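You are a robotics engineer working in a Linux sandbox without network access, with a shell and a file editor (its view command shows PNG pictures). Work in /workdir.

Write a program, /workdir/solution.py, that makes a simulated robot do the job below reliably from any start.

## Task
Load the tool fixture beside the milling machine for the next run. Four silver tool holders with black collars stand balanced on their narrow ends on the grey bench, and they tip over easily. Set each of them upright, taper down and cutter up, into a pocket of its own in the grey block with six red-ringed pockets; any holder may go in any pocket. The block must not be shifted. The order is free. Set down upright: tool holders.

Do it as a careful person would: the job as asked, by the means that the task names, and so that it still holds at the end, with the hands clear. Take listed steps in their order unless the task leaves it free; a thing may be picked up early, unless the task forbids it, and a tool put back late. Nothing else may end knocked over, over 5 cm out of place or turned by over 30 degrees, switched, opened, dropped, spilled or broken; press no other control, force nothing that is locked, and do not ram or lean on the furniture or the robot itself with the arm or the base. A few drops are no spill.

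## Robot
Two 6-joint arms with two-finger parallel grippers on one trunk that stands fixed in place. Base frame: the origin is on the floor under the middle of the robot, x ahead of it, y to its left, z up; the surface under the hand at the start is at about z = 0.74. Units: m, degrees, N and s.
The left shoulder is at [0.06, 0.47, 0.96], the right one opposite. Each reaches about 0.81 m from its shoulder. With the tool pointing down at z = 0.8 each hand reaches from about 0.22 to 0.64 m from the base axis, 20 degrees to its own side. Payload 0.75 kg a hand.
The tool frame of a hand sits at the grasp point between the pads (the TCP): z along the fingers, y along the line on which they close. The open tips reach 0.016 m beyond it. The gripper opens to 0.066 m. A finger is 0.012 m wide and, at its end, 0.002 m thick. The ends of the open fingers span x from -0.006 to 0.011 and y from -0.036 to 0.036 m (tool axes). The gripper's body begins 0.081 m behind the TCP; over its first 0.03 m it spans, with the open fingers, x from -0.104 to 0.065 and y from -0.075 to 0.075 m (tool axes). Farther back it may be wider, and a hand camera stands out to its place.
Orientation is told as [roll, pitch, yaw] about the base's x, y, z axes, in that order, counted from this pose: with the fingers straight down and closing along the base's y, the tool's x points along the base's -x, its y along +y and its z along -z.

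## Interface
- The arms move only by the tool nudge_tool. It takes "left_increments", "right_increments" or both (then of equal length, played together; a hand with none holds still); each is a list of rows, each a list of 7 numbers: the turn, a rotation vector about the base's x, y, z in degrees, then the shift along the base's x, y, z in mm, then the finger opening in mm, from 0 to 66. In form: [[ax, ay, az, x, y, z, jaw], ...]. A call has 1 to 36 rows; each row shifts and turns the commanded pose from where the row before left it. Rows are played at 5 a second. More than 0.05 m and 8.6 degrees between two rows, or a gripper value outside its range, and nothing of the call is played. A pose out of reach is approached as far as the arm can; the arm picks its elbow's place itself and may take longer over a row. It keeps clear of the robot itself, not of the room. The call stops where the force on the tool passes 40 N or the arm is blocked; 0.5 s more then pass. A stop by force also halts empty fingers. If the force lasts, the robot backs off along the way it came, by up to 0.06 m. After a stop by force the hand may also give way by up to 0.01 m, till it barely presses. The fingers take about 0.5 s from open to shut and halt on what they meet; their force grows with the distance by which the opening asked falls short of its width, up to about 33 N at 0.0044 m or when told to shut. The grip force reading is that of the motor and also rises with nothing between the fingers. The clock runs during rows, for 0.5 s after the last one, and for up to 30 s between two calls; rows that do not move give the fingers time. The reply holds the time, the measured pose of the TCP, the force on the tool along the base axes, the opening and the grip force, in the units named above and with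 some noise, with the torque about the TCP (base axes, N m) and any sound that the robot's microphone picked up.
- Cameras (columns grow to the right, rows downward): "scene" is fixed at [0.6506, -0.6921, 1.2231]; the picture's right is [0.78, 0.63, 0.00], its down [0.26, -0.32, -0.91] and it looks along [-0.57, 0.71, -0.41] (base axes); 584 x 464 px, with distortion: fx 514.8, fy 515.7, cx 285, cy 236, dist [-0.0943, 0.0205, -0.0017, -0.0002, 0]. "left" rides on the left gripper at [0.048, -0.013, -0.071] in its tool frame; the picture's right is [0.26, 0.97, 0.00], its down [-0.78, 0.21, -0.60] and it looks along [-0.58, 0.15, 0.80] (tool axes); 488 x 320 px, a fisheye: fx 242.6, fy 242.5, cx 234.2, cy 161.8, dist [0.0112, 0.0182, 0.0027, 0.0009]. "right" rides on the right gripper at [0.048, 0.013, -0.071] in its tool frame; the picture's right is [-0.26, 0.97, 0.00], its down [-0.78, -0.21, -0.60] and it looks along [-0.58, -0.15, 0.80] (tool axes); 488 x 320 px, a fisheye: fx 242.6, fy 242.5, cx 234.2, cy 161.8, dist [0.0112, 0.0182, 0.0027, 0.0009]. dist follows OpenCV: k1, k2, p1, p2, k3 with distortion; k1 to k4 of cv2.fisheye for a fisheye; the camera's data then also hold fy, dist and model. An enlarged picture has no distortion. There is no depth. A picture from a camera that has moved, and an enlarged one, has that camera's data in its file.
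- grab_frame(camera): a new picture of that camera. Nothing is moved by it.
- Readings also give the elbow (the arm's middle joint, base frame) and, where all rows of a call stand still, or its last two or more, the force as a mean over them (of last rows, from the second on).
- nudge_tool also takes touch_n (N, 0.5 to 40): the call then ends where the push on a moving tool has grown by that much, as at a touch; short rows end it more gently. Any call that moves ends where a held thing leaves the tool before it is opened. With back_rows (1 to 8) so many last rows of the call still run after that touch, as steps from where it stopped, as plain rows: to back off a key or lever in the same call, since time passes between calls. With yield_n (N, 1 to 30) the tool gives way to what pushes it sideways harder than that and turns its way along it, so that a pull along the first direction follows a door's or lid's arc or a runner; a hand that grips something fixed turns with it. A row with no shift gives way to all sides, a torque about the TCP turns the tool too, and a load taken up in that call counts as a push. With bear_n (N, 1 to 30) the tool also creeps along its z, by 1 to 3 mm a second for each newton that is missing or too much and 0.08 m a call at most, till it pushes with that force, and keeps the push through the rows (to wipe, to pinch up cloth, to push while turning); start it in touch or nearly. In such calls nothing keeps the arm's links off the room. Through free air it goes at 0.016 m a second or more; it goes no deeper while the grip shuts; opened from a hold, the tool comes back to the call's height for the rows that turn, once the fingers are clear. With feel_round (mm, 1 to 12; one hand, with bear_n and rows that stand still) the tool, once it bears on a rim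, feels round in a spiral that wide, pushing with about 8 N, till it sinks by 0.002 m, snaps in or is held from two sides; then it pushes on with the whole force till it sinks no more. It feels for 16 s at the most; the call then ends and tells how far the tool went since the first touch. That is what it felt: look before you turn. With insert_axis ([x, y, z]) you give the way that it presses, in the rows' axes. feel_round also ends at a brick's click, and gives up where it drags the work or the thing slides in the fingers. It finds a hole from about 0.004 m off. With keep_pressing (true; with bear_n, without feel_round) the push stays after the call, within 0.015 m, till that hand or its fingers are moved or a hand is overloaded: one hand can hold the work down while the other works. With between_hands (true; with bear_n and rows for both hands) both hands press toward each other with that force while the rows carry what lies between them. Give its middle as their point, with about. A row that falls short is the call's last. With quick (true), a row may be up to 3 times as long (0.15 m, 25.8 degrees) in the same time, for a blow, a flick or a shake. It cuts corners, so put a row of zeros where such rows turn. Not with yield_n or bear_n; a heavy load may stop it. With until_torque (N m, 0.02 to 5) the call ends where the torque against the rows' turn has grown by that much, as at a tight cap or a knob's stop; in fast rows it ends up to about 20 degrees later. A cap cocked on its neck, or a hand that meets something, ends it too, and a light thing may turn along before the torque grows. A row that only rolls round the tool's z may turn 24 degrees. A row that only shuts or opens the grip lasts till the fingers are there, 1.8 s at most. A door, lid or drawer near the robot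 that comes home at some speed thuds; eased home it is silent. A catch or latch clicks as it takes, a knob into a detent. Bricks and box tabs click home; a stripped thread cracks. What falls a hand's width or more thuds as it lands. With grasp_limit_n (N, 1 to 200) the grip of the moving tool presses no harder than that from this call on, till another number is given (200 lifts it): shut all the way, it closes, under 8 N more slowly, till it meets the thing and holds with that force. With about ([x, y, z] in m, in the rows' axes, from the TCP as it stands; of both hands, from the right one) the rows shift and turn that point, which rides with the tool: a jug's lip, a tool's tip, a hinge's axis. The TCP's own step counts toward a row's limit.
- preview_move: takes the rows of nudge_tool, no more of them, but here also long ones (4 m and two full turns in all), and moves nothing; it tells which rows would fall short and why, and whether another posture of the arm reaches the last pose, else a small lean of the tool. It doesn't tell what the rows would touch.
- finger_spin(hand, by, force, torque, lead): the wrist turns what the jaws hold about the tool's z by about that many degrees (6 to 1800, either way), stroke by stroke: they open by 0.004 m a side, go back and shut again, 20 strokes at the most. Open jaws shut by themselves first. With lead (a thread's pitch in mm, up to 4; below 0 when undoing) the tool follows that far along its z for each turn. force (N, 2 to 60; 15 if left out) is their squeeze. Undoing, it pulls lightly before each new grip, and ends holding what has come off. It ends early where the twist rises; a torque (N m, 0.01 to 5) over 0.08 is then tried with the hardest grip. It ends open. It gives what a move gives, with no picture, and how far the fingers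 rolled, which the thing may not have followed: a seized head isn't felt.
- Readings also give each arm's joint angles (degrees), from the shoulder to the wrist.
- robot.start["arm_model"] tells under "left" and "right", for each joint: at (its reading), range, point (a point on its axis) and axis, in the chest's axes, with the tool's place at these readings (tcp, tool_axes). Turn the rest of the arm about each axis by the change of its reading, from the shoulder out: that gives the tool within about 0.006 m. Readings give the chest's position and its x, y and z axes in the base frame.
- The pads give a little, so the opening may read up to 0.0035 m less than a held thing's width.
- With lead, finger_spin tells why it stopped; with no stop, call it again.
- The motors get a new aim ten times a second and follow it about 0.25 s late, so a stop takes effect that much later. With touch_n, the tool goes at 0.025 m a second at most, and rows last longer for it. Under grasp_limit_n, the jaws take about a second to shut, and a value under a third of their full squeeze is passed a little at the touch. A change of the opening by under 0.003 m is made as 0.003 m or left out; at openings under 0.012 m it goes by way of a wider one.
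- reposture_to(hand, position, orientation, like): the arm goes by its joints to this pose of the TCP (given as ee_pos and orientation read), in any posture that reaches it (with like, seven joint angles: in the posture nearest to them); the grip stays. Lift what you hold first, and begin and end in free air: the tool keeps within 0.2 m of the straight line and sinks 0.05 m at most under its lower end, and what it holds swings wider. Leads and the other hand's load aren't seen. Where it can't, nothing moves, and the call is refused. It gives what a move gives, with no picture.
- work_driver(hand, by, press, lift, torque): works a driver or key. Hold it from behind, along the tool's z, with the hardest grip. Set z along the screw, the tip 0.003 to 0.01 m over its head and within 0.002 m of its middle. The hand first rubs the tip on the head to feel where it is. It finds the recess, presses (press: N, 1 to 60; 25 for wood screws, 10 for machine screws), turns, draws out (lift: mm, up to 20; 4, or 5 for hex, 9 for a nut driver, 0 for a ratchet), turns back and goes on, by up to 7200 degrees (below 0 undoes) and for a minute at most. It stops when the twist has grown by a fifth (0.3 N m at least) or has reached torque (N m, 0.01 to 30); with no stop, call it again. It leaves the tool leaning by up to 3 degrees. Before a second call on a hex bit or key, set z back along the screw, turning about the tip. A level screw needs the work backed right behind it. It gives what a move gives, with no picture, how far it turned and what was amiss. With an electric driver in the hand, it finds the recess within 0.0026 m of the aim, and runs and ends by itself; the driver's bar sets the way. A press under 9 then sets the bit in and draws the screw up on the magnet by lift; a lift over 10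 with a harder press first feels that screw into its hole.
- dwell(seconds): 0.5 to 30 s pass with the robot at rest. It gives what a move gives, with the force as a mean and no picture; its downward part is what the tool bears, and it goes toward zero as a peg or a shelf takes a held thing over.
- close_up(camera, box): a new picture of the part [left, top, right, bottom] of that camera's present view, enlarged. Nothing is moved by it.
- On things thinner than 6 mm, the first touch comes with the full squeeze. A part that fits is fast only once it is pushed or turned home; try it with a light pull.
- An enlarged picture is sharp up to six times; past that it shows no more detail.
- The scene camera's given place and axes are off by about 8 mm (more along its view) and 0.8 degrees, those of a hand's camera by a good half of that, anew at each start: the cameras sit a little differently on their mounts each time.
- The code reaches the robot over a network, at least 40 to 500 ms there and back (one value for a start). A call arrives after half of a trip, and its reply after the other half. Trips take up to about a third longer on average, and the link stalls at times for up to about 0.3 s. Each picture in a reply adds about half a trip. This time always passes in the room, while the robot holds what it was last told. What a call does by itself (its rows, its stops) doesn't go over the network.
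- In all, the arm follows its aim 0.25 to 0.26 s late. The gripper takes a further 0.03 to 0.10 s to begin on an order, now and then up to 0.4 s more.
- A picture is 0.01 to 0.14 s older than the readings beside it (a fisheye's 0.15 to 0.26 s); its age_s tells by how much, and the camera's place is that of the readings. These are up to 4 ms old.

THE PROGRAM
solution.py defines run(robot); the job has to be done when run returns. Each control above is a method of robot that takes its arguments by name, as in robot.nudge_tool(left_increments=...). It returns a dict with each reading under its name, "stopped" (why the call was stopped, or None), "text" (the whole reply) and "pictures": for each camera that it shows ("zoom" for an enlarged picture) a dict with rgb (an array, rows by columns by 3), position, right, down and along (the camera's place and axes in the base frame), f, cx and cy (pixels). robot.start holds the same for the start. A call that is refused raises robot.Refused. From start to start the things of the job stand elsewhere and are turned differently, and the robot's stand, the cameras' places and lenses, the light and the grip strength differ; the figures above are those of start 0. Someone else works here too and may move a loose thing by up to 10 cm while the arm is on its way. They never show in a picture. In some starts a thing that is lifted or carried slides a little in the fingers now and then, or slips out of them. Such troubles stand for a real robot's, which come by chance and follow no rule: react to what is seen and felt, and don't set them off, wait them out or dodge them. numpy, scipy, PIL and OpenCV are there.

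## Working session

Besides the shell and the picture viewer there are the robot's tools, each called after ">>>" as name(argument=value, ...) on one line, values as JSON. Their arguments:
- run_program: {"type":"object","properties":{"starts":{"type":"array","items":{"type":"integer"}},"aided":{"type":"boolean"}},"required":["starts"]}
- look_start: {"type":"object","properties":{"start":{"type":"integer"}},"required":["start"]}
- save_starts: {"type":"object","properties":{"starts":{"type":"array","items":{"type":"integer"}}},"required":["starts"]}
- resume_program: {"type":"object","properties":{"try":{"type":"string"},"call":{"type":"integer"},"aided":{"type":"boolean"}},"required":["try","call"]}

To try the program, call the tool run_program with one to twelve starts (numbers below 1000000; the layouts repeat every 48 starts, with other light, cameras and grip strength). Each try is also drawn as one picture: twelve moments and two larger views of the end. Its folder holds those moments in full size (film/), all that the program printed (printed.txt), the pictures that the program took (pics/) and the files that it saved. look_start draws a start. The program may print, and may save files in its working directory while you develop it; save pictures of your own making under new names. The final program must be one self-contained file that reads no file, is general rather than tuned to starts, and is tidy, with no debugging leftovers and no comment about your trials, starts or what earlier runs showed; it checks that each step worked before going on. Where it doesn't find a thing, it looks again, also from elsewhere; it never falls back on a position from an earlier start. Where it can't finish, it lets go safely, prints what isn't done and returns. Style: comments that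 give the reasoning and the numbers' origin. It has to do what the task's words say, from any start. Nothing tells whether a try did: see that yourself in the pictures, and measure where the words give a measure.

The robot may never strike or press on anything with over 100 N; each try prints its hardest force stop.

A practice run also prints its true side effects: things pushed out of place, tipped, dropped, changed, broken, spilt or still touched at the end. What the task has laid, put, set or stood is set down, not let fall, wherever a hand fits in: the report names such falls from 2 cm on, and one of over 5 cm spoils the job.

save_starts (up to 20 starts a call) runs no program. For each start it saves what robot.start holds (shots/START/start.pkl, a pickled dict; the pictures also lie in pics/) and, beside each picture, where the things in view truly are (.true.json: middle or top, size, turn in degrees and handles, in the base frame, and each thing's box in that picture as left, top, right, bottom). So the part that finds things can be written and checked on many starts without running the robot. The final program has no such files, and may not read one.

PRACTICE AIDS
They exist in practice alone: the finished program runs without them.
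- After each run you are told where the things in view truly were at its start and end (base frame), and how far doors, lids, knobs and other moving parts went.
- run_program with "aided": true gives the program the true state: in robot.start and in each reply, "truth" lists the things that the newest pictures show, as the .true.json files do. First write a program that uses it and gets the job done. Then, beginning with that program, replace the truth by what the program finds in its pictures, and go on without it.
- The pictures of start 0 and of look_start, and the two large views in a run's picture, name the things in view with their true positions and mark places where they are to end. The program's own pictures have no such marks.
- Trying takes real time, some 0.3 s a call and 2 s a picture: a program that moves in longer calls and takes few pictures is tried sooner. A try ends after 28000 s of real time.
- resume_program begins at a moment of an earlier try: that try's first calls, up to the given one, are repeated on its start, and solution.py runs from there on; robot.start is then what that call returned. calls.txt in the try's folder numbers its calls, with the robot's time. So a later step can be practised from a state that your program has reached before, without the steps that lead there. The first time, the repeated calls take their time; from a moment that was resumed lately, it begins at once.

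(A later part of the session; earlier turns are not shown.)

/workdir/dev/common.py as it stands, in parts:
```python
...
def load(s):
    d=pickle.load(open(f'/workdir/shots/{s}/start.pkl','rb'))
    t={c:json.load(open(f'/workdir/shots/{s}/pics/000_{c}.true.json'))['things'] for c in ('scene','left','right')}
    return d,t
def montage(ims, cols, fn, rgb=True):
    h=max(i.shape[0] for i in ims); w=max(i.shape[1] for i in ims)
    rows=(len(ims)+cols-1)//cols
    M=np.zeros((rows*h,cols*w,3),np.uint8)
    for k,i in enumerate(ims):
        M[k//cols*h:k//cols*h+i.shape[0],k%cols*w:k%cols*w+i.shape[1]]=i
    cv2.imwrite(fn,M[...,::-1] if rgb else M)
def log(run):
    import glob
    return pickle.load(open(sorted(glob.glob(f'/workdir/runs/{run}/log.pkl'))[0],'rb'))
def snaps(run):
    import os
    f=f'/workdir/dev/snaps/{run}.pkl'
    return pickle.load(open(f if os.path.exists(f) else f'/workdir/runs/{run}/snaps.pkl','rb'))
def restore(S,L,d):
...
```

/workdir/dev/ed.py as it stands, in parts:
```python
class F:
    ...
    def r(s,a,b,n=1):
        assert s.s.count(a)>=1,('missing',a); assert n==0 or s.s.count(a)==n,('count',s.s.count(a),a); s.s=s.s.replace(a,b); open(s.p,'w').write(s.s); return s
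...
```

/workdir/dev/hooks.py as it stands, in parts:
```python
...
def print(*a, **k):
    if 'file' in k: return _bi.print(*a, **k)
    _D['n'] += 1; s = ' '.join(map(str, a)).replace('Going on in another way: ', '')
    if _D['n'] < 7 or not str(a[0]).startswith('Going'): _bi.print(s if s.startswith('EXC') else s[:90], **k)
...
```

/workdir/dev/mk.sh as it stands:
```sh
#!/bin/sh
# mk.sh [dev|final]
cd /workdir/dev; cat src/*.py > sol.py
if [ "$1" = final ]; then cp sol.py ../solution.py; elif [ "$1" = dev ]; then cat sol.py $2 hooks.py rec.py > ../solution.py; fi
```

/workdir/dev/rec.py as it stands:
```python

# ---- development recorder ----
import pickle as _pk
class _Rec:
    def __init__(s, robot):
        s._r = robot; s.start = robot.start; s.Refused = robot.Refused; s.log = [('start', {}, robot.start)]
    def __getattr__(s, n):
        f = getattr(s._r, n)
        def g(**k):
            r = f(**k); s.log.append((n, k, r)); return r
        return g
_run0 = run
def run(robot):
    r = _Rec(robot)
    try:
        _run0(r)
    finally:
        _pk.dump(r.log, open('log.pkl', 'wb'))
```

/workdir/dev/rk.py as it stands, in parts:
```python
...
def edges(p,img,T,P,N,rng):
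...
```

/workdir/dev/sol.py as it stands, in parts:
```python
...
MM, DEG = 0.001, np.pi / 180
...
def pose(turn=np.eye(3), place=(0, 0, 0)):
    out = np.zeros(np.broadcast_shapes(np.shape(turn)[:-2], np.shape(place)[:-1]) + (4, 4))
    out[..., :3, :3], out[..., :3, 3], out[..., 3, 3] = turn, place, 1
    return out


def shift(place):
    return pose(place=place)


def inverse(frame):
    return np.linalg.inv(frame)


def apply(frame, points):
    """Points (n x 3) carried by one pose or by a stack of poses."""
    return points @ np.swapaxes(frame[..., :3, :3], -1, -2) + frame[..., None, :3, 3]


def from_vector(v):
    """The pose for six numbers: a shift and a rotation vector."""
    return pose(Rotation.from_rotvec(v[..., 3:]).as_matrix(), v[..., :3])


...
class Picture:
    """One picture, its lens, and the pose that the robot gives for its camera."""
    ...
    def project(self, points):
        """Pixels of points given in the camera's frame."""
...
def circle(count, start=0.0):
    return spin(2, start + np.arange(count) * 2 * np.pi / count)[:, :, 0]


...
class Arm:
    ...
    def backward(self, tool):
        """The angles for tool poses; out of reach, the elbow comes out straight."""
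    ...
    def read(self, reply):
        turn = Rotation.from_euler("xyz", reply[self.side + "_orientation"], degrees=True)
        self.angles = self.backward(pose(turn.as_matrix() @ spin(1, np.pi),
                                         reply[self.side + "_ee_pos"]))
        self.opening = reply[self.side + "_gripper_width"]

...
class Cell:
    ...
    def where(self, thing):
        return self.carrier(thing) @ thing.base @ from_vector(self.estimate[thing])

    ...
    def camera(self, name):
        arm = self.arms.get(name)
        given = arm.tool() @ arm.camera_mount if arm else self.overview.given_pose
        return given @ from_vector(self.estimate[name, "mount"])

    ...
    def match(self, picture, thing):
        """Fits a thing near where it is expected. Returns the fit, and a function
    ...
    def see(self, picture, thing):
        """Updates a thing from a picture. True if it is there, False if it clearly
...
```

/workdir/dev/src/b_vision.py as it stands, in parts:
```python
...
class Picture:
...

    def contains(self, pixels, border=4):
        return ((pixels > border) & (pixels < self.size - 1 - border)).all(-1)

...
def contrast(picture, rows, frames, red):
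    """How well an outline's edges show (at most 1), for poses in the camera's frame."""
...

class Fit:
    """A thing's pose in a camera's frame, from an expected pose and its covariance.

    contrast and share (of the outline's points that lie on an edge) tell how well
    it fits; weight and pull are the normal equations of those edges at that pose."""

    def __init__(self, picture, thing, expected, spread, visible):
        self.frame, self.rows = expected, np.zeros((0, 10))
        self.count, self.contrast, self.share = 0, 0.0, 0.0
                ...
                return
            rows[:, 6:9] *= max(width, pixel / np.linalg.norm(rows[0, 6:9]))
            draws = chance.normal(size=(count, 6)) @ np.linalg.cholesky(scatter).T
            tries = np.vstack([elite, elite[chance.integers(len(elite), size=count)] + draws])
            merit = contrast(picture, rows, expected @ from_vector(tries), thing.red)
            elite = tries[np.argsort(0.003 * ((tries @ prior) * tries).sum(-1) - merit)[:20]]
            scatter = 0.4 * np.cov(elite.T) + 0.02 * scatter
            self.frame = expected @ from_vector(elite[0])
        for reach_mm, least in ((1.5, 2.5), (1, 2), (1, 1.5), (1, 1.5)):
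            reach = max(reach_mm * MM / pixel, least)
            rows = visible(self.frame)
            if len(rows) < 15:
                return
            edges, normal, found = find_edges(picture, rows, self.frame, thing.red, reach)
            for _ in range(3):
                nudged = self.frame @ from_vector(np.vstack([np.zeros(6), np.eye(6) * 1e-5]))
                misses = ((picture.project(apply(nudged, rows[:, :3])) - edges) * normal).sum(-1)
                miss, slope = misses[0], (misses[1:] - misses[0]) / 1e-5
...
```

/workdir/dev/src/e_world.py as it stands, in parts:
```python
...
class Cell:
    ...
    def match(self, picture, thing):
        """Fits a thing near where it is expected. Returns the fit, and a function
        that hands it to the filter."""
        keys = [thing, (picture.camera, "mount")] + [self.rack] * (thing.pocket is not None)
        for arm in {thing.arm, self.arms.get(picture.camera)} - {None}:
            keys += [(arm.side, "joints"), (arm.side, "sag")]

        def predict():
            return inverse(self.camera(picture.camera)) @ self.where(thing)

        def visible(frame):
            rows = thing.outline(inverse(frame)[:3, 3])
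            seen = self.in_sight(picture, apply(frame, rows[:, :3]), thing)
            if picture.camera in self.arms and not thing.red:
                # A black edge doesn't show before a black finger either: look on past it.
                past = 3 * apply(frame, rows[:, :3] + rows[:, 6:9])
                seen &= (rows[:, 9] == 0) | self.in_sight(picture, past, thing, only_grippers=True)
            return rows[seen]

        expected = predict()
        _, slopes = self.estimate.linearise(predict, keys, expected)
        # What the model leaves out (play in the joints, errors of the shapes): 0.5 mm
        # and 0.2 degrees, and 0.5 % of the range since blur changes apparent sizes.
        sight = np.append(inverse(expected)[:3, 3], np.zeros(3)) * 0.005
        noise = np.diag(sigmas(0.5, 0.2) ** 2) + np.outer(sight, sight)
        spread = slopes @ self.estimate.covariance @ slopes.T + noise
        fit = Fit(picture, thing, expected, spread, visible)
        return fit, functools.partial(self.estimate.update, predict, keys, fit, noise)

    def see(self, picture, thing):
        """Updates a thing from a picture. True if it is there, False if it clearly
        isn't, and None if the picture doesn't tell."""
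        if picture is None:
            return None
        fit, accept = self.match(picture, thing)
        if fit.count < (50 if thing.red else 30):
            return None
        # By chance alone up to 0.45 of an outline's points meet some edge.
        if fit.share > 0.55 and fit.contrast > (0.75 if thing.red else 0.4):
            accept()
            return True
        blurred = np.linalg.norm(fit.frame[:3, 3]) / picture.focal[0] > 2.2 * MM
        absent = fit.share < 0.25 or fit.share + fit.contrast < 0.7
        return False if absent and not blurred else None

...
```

```bash
cd /workdir/dev; cat common.py | head -70; cat ../runs/025_start42/pics/122_right.json; echo; cat ../runs/025_start42/pics/120_right.json; echo; sed -n 92,108p ../runs/025_start42/calls.txt; ls ../runs/026_start42/pics | grep -E "^1[12].*png" | tr '\n' ' '
```

```text
import pickle, json, numpy as np, cv2
def load(s):
    d=pickle.load(open(f'/workdir/shots/{s}/start.pkl','rb'))
    t={c:json.load(open(f'/workdir/shots/{s}/pics/000_{c}.true.json'))['things'] for c in ('scene','left','right')}
    return d,t
def montage(ims, cols, fn, rgb=True):
    h=max(i.shape[0] for i in ims); w=max(i.shape[1] for i in ims)
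    rows=(len(ims)+cols-1)//cols
    M=np.zeros((rows*h,cols*w,3),np.uint8)
    for k,i in enumerate(ims):
        M[k//cols*h:k//cols*h+i.shape[0],k%cols*w:k%cols*w+i.shape[1]]=i
    cv2.imwrite(fn,M[...,::-1] if rgb else M)
def log(run):
    import glob
    return pickle.load(open(sorted(glob.glob(f'/workdir/runs/{run}/log.pkl'))[0],'rb'))
def snaps(run):
    import os
    f=f'/workdir/dev/snaps/{run}.pkl'
    return pickle.load(open(f if os.path.exists(f) else f'/workdir/runs/{run}/snaps.pkl','rb'))
def restore(S,L,d):
    class R: pass
    r=R(); r.start=L[0][2]; c=S.Cell(r)
    things=[a.fingers for a in c.arms.values()]+[S.Thing(S.rack_outline)]+[S.Thing(S.holder_outline) for _ in d['things'][3:]]
    for t,x in zip(things,d['things']):
        if x: t.base,t.arm,t.pocket=x[0],c.arms.get(x[1]),(x[2] if len(x)>2 else None)
    c.rack,c.holders=things[2],things[3:]
    c.estimate.blocks={(k if isinstance(k,tuple) else things[k]):v for k,v in d['blocks'].items()}; c.estimate.state=d['state'].copy(); c.estimate.covariance=d['cov'].copy()
    if 'v' not in d:
        for h in c.holders:
            fr=h.base@S.from_vector(c.estimate[h])@S.shift([0,0,0.119]); h.base=fr
            if h.arm: c.estimate.reset(h,S.sigmas(3,(4,4,0)))
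            else: c.estimate.reset(h,S.sigmas((3,3,1),(0.3,0.3,0)))
    c.bench_span=d.get('span',c.bench_span)
    for s,a in c.arms.items(): a.angles,a.opening,a.load=d['arms'][s]
    pics=L[d['call']][2]['pictures']; p=S.Picture(d['cam'],pics.get('zoom') or pics[d['cam']])
    return c,p,things[d['thing']]
{"position": [0.3859, -0.3062, 0.9677], "right": [-0.8411, 0.5393, 0.0421], "down": [0.3942, 0.5577, 0.7304], "along": [0.3705, 0.631, -0.6816], "f": 242.6, "cx": 234.2, "cy": 161.8, "fy": 242.5, "dist": [0.0112, 0.0182, 0.0027, 0.0009], "model": "fisheye", "age_s": 0.196}
{"position": [0.3925, -0.3215, 1.0026], "right": [-0.8386, 0.5427, 0.0475], "down": [0.3993, 0.5529, 0.7313], "along": [0.3706, 0.6322, -0.6803], "f": 242.6, "cx": 234.2, "cy": 161.8, "fy": 242.5, "dist": [0.0112, 0.0182, 0.0027, 0.0009], "model": "fisheye", "age_s": 0.206}
92 198.6 s nudge_tool
93 200.2 s nudge_tool
94 200.5 s grab_frame
95 205.5 s nudge_tool
96 205.8 s grab_frame
97 209.8 s nudge_tool
98 210.1 s grab_frame
99 210.8 s close_up
100 213.5 s nudge_tool
101 218.0 s nudge_tool
102 218.2 s grab_frame
103 222.5 s nudge_tool
104 222.8 s grab_frame
105 228.3 s nudge_tool
106 228.6 s grab_frame
107 232.7 s nudge_tool
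108 232.9 s grab_frame
110_zoom.png 116_right.png 118_right.png 121_right.png 123_right.png 125_right.png 128_right.png 
```

```bash
cd /workdir/dev; export OMP_NUM_THREADS=1 OPENBLAS_NUM_THREADS=1; cat > w1.py <<'E'
from common import *; import sol as S
from PIL import Image
L=log('026_start42'); SN=snaps('026_start42'); ims=[]
for call,n in ((95,'120'),(97,'122')):
    d=[x for x in SN if x['call']==call and x['thing']==4][0]
    c,p0,t=restore(S,L,d)
    j=json.load(open(f'../runs/025_start42/pics/{n}_right.json')); j['rgb']=np.array(Image.open(f'../runs/025_start42/pics/{n}_right.png').convert('RGB'))
    p1=S.Picture('right',j)
    for p in (p0,p1):
        a=c.arms['right']; a.angles=a.backward(p.given_pose@S.inverse(a.camera_mount))
        im=cv2.resize(p.rgb.astype(np.uint8),None,fx=1.5,fy=1.5)
        for th in (t,c.rack):
            f,_=c.match(p,th); exp=S.inverse(c.camera('right'))@c.where(th)
            print(n,p is p1,th.red,f.count,round(f.share,2),round(f.contrast,2),((c.camera('right')@f.frame)[:3,3]*1000).round(1))
            for u in p.project(S.apply(exp,f.rows[:,:3])): cv2.circle(im,tuple(int(v) for v in u*1.5),1,(0,255,0))
        ims.append(im)
montage(ims,2,'a.png')
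E
python3 w1.py
```

```text
120 False False 149 0.88 0.69 [ 422.9 -238.3  859.6]
120 False True 87 0.86 0.97 [381.6 -78.3 810.5]
120 True False 149 0.91 0.69 [ 423.2 -238.   859.7]
120 True True 88 0.84 0.96 [381.9 -78.1 810.7]
122 False False 151 0.91 0.74 [ 422.9 -238.   859.5]
122 False True 78 0.85 0.99 [381.6 -78.1 810.5]
122 True False 149 0.87 0.73 [ 423.2 -237.9  859.7]
122 True True 79 0.85 0.99 [382.  -78.  810.5]
```

View /workdir/dev/a.png

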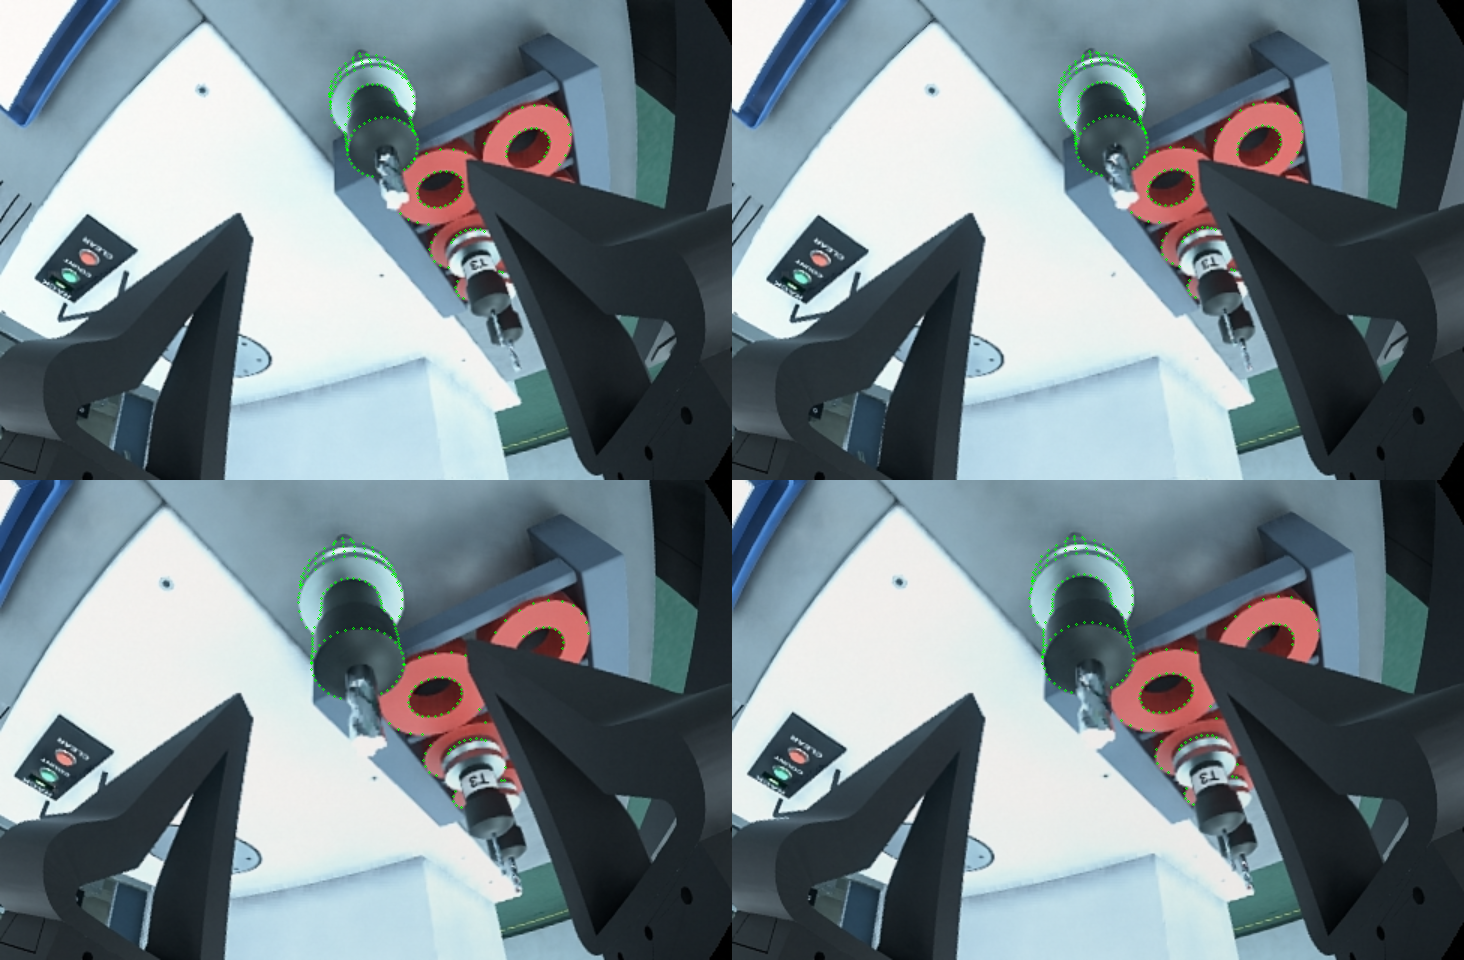

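```bash
cd /workdir/dev; export OMP_NUM_THREADS=1 OPENBLAS_NUM_THREADS=1; nproc; cat > w2.py <<'E'
from common import *; import sol as S
from PIL import Image
L=log('026_start42'); SN=snaps('026_start42'); rng=np.random.default_rng(1)
d=[x for x in SN if x['call']==97 and x['thing']==4][0]
j=json.load(open(f'../runs/025_start42/pics/122_right.json')); j['rgb']=np.array(Image.open(f'../runs/025_start42/pics/122_right.png').convert('RGB'))
p=S.Picture('right',j); out=[]
for k in range(200):
    c,p0,t=restore(S,L,d); a=c.arms['right']; a.angles=a.backward(p.given_pose@S.inverse(a.camera_mount))
    t.base=S.shift(rng.normal(size=3)*[.0005,.0005,.0002])@t.base
    f,_=c.match(p,t); out.append((round(float(f.share),2),round(float(f.contrast),2),((c.camera('right')@f.frame)[:3,3]*1000).round(1).tolist()))
out.sort(); print(out[:8],out[100])
E
python3 w2.py
```

```text
1
[(0.5, 0.74, [424.0, -235.9, 859.0]), (0.5, 0.75, [423.9, -236.5, 858.5]), (0.51, 0.74, [424.1, -235.9, 858.9]), (0.52, 0.74, [423.8, -236.8, 858.7]), (0.52, 0.74, [424.0, -236.1, 859.3]), (0.52, 0.74, [424.0, -236.0, 859.1]), (0.52, 0.74, [424.0, -236.0, 859.2]), (0.52, 0.74, [424.1, -236.0, 859.2])] (0.87, 0.73, [423.2, -237.9, 859.7])
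```

```bash
cd /workdir/dev; export OMP_NUM_THREADS=1 OPENBLAS_NUM_THREADS=1; cp -r src src_025; cat ed.py; python3 - <<'E'
import re
p='src/b_vision.py'; s=open(p).read()
a=s.index('class Fit:'); b=s.index('        for reach_mm, least in')
new='''def rough_pose(picture, thing, expected, spread, visible):
    """The pose near an expected one at which a thing's outline shows best.

    Poses are drawn from the covariance, then from the scatter of the best ones,
    and are judged by the contrast over ever shorter steps across the edges."""
    frame, prior = expected, np.linalg.inv(spread)
    chance, elite, scatter = np.random.default_rng(0), np.zeros((1, 6)), 2 * spread
    for count, width in ((1500, 1), (500, 1), (400, 0.6), (400, 0.4), (300, 0.25), (300, 0.2)):
        rows = visible(frame)
        if len(rows) < 15:
            break
        rows[:, 6:9] *= max(width, picture.pixel_at(expected) / np.linalg.norm(rows[0, 6:9]))
        draws = chance.normal(size=(count, 6)) @ np.linalg.cholesky(scatter).T
        tries = np.vstack([elite, elite[chance.integers(len(elite), size=count)] + draws])
        merit = contrast(picture, rows, expected @ from_vector(tries), thing.red)
        elite = tries[np.argsort(0.003 * ((tries @ prior) * tries).sum(-1) - merit)[:20]]
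        scatter = 0.4 * np.cov(elite.T) + 0.02 * scatter
        frame = expected @ from_vector(elite[0])
    return frame


class Fit:
    """A thing's pose in a camera's frame, drawn from start to the edges nearby and held
    by an expected pose with its covariance.

    contrast and share (of the outline's points that lie on an edge) tell how well
    it fits; weight and pull are the normal equations of those edges at that pose."""

    def __init__(self, start, picture, thing, expected, spread, visible):
        self.frame, self.rows = start, np.zeros((0, 10))
        self.count, self.contrast, self.share = 0, 0.0, 0.0
        prior = np.linalg.inv(spread)
'''
s=s[:a]+new+s[b:]
s=s.replace("reach = max(reach_mm * MM / pixel, least)","reach = max(reach_mm * MM / picture.pixel_at(expected), least)")
s=s.replace('''    def contains(self, pixels''','''    def pixel_at(self, frame):
        """The size of a pixel at a pose given in the camera's frame."""
        return np.linalg.norm(frame[:3, 3]) / self.focal[0]

    def contains(self, pixels''')
open(p,'w').write(s)
p='src/e_world.py'; s=open(p).read()
s=s.replace('''        fit = Fit(picture, thing, expected, spread, visible)
''','''        problem = picture, thing, expected, spread, visible
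        fit = Fit(rough_pose(*problem), *problem)
''')
s=s.replace("blurred = np.linalg.norm(fit.frame[:3, 3]) / picture.focal[0] > 2.2 * MM","blurred = picture.pixel_at(fit.frame) > 2.2 * MM")
open(p,'w').write(s)
E
./mk.sh; cat > w3.py <<'E'
from common import *; import sol as S, glob, os, time
cap={}
r0=S.rough_pose
def rp(*a): cap['p']=a; return r0(*a)
S.rough_pose=rp
out=[]; t0=time.time()
for run in sorted(glob.glob('../runs/02[46]_*'))[::-1]:
    run=os.path.basename(run); L=log(run)
    for d in snaps(run):
        if d['thing']<2: continue
        c,p,t=restore(S,L,d); f,_=c.match(p,t); g=S.Fit(cap['p'][2],*cap['p'])
        if max(f.count,g.count)>=30: out.append((run,d['call'],p.camera,t.red,bool(t.arm),d['result'],f.count,f.share,f.contrast,g.count,g.share,g.contrast,np.linalg.norm((f.frame-g.frame)[:3,3])*1000))
    if time.time()-t0>450: break
pickle.dump(out,open('w3.pkl','wb')); print(len(out))
B=[o for o in out if o[10]>o[7]+0.1]; print(len(B))
for o in sorted(B,key=lambda o:o[7]-o[10])[:25]: print(*[round(float(v),2) if isinstance(v,(float,np.floating)) else v for v in o])
E
python3 w3.py
```

```text
class F:
    def __init__(s,n):
        import glob; s.p=glob.glob(f'/workdir/dev/src/{n}*.py')[0] if len(n)==1 else n; s.s=open(s.p).read()
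    def r(s,a,b,n=1):
        assert s.s.count(a)>=1,('missing',a); assert n==0 or s.s.count(a)==n,('count',s.s.count(a),a); s.s=s.s.replace(a,b); open(s.p,'w').write(s.s); return s
    def cut(s,a,b,new):
        i=s.s.index(a); j=s.s.index(b,i) if b else len(s.s); s.s=s.s[:i]+new+s.s[j:]; open(s.p,'w').write(s.s); return s
1820
7
024_start108 195 right False False None 48 0.33 0.48 34 0.76 0.13 5.01
026_start138 150 scene False True True 75 0.56 0.44 78 0.95 0.5 4.0
024_start124 23 right False False None 149 0.53 0.76 149 0.91 0.73 1.03
026_start36 190 scene False True None 195 0.45 0.68 195 0.81 0.67 1.08
024_start116 25 right False False True 149 0.68 0.78 149 0.93 0.77 0.89
026_start36 15 right False False True 164 0.55 0.7 160 0.72 0.7 0.67
024_start130 230 right False False None 48 0.58 0.22 42 0.74 0.22 2.1
```

```bash
cd /workdir/dev; export OMP_NUM_THREADS=1 OPENBLAS_NUM_THREADS=1; python3 - <<'E'
from ed import F
F('e').r('''        fit = Fit(rough_pose(*problem), *problem)
''','''        fit = Fit(rough_pose(*problem), *problem)
        if fit.share < 0.7:  # the flange's rims lie so close that the rough pose may be one off
            fit = max(fit, Fit(expected, *problem), key=lambda fit: fit.share + fit.contrast)
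''')
E
./mk.sh final; awk 'length>100' sol.py; python3 w2.py; cat > w4.py <<'E'
from common import *; import sol as S, glob, os, time, collections
C=collections.Counter(); t0=time.time()
for run in sorted(glob.glob('../runs/02[346]_*'))[::-1]:
    run=os.path.basename(run); L=log(run)
    if int(run[9:])%48==9: continue
    for d in snaps(run):
        if d['result'] and d['call']%5: continue
        c,p,t=restore(S,L,d); r=c.see(p,t); C[d['result'],r]+=1
        if r!=d['result']: print(run,d['call'],p.camera,d['thing'],d['result'],r)
    if time.time()-t0>400: break
print(C)
E
python3 w4.py
```

```text
[(0.72, 0.74, [423.3, -237.7, 859.4]), (0.72, 0.74, [423.3, -237.7, 859.5]), (0.77, 0.74, [423.3, -237.7, 859.4]), (0.77, 0.74, [423.3, -237.7, 859.4]), (0.81, 0.73, [423.2, -237.8, 859.6]), (0.81, 0.73, [423.3, -237.8, 859.6]), (0.83, 0.73, [423.2, -237.9, 859.6]), (0.83, 0.73, [423.2, -237.8, 859.6])] (0.87, 0.73, [423.2, -237.9, 859.7])
026_start90 40 left 3 True None
026_start90 40 left 2 True None
026_start90 45 left 3 True None
026_start90 45 left 2 True None
026_start90 50 left 3 True None
026_start90 70 right 5 True None
026_start90 85 right 5 True None
026_start90 85 right 2 True None
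026_start90 90 right 5 True None
026_start90 90 right 2 True None
026_start90 155 right 4 True None
026_start42 70 right 5 True None
026_start42 105 right 4 True None
026_start42 145 left 6 True None
026_start42 145 left 2 True None
026_start42 155 left 6 True None
026_start36 45 right 3 True None
026_start36 45 right 2 True None
026_start36 50 right 3 True None
026_start36 80 left 4 True None
026_start36 80 left 2 True None
026_start36 145 left 6 False None
026_start36 145 left 2 True None
026_start36 155 left 6 True None
026_start36 155 left 2 True None
026_start36 170 left 6 True None
026_start36 190 left 6 True None
026_start36 190 scene 6 None True
026_start138 40 left 3 True None
026_start138 40 left 2 True None
026_start138 65 right 5 True None
026_start138 100 right 4 True None
026_start138 145 left 6 True None
026_start138 145 left 2 True None
026_start138 150 left 6 True None
024_start154 35 right 4 True None
024_start154 110 right 3 True None
024_start154 150 left 5 True None
024_start154 150 left 2 True None
024_start130 37 right 3 False None
024_start130 65 right 3 True None
024_start130 75 right 3 True None
024_start130 75 right 2 True None
024_start130 95 right 4 True None
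024_start130 98 scene 4 False None
024_start130 140 left 6 True None
024_start130 150 left 6 True None
024_start130 170 right 6 True None
024_start130 210 left 5 True None
024_start130 210 left 2 True None
024_start130 215 left 5 True None
024_start130 215 left 2 True None
024_start128 80 right 3 True None
024_start128 95 right 3 True None
024_start128 95 right 2 True None
024_start128 160 right 4 True None
024_start128 160 right 2 True None
024_start128 190 right 6 True None
024_start125 35 right 4 True None
024_start125 75 left 5 True None
024_start125 85 left 5 True None
024_start125 105 right 5 True None
024_start125 120 right 5 True None
024_start125 120 right 2 True None
024_start125 125 right 5 True None
024_start125 150 left 6 True None
024_start125 195 right 6 True None
024_start125 195 right 2 True None
024_start125 230 right 3 True None
024_start124 23 right 3 None True
024_start124 35 right 3 True None
024_start124 35 right 2 True None
024_start124 75 right 4 True None
024_start124 75 right 2 True None
024_start124 110 left 6 True None
024_start124 110 left 2 True None
024_start124 115 left 6 True None
024_start124 115 left 2 True None
024_start124 125 left 6 True None
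024_start124 125 left 2 True None
024_start124 155 right 6 True None
024_start124 155 right 2 True None
024_start124 185 left 5 True None
024_start124 185 left 2 True None
024_start120 35 right 4 True None
024_start120 45 right 4 True None
024_start120 55 right 4 True None
024_start120 80 right 3 True None
024_start120 80 right 2 True None
024_start120 110 right 6 True None
024_start120 110 right 2 True None
024_start120 140 left 5 True None
024_start120 160 left 5 True None
024_start120 185 right 5 True None
024_start120 185 right 2 True None
024_start119 35 left 6 True None
024_start119 45 left 6 True None
024_start119 45 left 2 True None
024_start119 75 right 6 True None
024_start119 75 right 2 True None
024_start119 85 right 6 True None
024_start119 130 right 3 True None
024_start119 160 right 4 True None
024_start119 160 right 2 True None
024_start119 165 right 4 True None
024_start119 165 right 2 True None
024_start119 185 left 5 True None
024_start116 35 right 3 True None
024_start116 55 right 3 True None
024_start116 80 right 4 True None
024_start116 80 right 2 True None
024_start116 85 right 4 True None
024_start116 85 right 2 True None
024_start116 90 right 4 True None
024_start116 90 right 2 True None
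024_start116 120 right 5 True None
024_start116 120 right 2 True None
024_start116 160 left 6 True None
024_start113 55 left 6 True None
024_start113 55 left 2 True None
024_start113 80 right 6 True None
024_start113 80 right 2 True None
024_start113 90 right 6 True None
024_start113 90 right 2 True None
024_start113 115 right 3 True None
024_start113 115 right 2 True None
024_start113 150 right 4 True None
024_start113 150 right 2 True None
024_start113 155 right 4 True None
024_start113 155 right 2 True None
024_start113 175 left 5 True None
024_start113 190 left 5 True None
024_start113 190 left 2 True None
024_start109 35 right 3 True None
024_start109 35 right 2 True None
024_start109 50 right 3 True None
024_start109 75 right 4 True None
024_start109 75 right 2 True None
024_start109 105 left 6 True None
024_start109 115 left 6 True None
024_start109 115 left 2 True None
024_start109 145 right 6 True None
024_start109 145 right 2 True None
024_start109 180 left 5 True None
024_start109 195 left 5 True None
024_start109 195 left 2 True None
024_start109 200 left 5 True None
024_start109 200 left 2 True None
024_start108 45 right 3 True None
024_start108 45 right 2 True None
024_start108 65 right 4 True None
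024_start108 105 right 6 True None
024_start108 105 right 2 True None
024_start108 180 right 5 True None
024_start108 180 right 2 True None
024_start104 40 left 6 True None
024_start104 75 right 6 True None
024_start104 75 right 2 True None
024_start104 85 right 6 True None
024_start104 85 right 2 True None
024_start104 105 right 3 True None
024_start104 145 left 4 True None
024_start104 145 left 2 True None
024_start104 175 left 5 True None
024_start104 180 left 5 True None
024_start104 180 left 2 True None
023_start99 35 right 3 True None
023_start99 35 right 2 True None
023_start99 50 right 3 True None
023_start99 50 right 2 True None
023_start99 75 right 5 True None
023_start99 75 right 2 True None
023_start99 100 left 6 True None
023_start99 120 left 6 True None
023_start99 140 left 4 True None
023_start99 155 left 4 True None
023_start80 45 right 5 True None
023_start80 75 right 3 True None
023_start80 85 right 3 True None
023_start80 85 right 2 True None
023_start80 95 right 3 True None
023_start80 95 right 2 True None
023_start80 120 left 6 True None
023_start80 170 right 4 True None
023_start80 170 right 2 True None
023_start80 175 right 4 True None
023_start80 200 right 6 True None
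023_start80 200 right 2 True None
023_start80 210 right 6 True None
023_start80 210 right 2 True None
023_start78 35 right 3 True None
023_start78 70 right 3 True None
023_start78 70 right 2 True None
023_start78 130 left 3 None True
023_start78 150 left 5 True None
023_start76 30 right 3 True None
023_start76 40 right 3 True None
023_start76 40 right 2 True None
023_start76 75 right 4 True None
023_start76 75 right 2 True None
023_start76 85 right 4 True None
023_start76 85 right 2 True None
023_start76 110 left 6 True None
023_start76 110 left 2 True None
023_start76 150 right 6 True None
023_start76 150 right 2 True None
023_start76 155 right 6 True None
023_start76 155 right 2 True None
023_start76 180 right 6 True None
023_start76 215 left 5 True None
023_start76 225 left 5 True None
023_start76 225 left 2 True None
023_start72 35 right 4 True None
023_start72 80 right 3 True None
023_start72 80 right 2 True None
023_start72 100 right 5 True None
023_start72 110 right 5 True None
023_start72 110 right 2 True None
023_start72 120 right 5 True None
023_start72 120 right 2 True None
023_start72 140 left 6 True None
023_start72 180 right 6 True None
023_start72 190 right 6 True None
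023_start72 190 right 2 True None
023_start60 35 right 3 True None
023_start60 35 right 2 True None
023_start60 145 right 4 True None
023_start20 27 right 3 None True
023_start20 35 right 3 True None
023_start20 75 right 4 True None
023_start20 75 right 2 True None
023_start20 115 right 6 True None
023_start20 115 right 2 True None
023_start20 120 right 6 True None
023_start20 120 right 2 True None
023_start20 145 left 5 True None
023_start20 175 right 5 True None
023_start130 35 right 3 True None
023_start130 80 right 4 True None
023_start130 80 right 2 True None
023_start130 105 left 2 True None
023_start130 115 left 6 True None
023_start130 115 left 2 True None
023_start130 125 left 6 True None
023_start130 125 left 2 True None
023_start130 145 left 5 True None
023_start130 160 left 5 True None
023_start130 185 left 5 True None
023_start130 189 left 5 False None
023_start130 189 left 5 False None
023_start130 210 left 6 True None
023_start115 35 right 3 True None
023_start115 70 right 4 True None
023_start115 70 right 2 True None
023_start115 105 right 6 True None
023_start115 105 right 2 True None
023_start115 137 left 2 False None
023_start115 140 left 5 True None
023_start115 150 left 5 True None
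023_start115 150 left 2 True None
023_start115 155 left 5 True None
023_start115 155 left 2 True None
023_start111 110 left 5 True None
023_start111 125 left 5 True None
023_start111 125 left 2 True None
023_start111 150 right 3 True None
023_start111 200 left 4 True None
023_start111 200 left 2 True None
023_start111 205 left 4 True None
023_start111 205 left 2 True None
023_start106 75 left 6 True None
023_start106 85 left 6 True None
023_start106 85 left 2 True None
023_start106 115 right 3 True None
023_start106 115 right 2 True None
023_start106 145 left 5 True None
023_start106 145 left 2 True None
023_start106 155 left 5 True None
023_start102 70 right 5 True None
023_start102 85 right 5 True None
023_start102 85 right 2 True None
023_start102 115 right 4 True None
023_start102 115 right 2 True None
023_start102 140 left 6 True None
023_start102 150 left 6 True None
023_start102 150 left 2 True None
Counter({(None, None): 1063, (True, True): 731, (True, None): 276, (False, False): 10, (False, None): 6, (None, True): 4})
```

```bash
cd /workdir/dev; export OMP_NUM_THREADS=1 OPENBLAS_NUM_THREADS=1; python3 - <<'E'
from ed import F
F('common.py').r("    pics=L[d['call']][2]['pictures'];","    pics=L[d['call']-(d['cam']!='scene' and L[d['call']][0]=='close_up')][2]['pictures'];")
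E
python3 w4.py | tail -14
```

```text
026_start36 190 scene 6 None True
024_start130 98 scene 4 False None
024_start124 23 right 3 None True
023_start78 130 left 3 None True
023_start20 27 right 3 None True
Counter({(None, None): 1063, (True, True): 1007, (False, False): 15, (None, True): 4, (False, None): 1})
```

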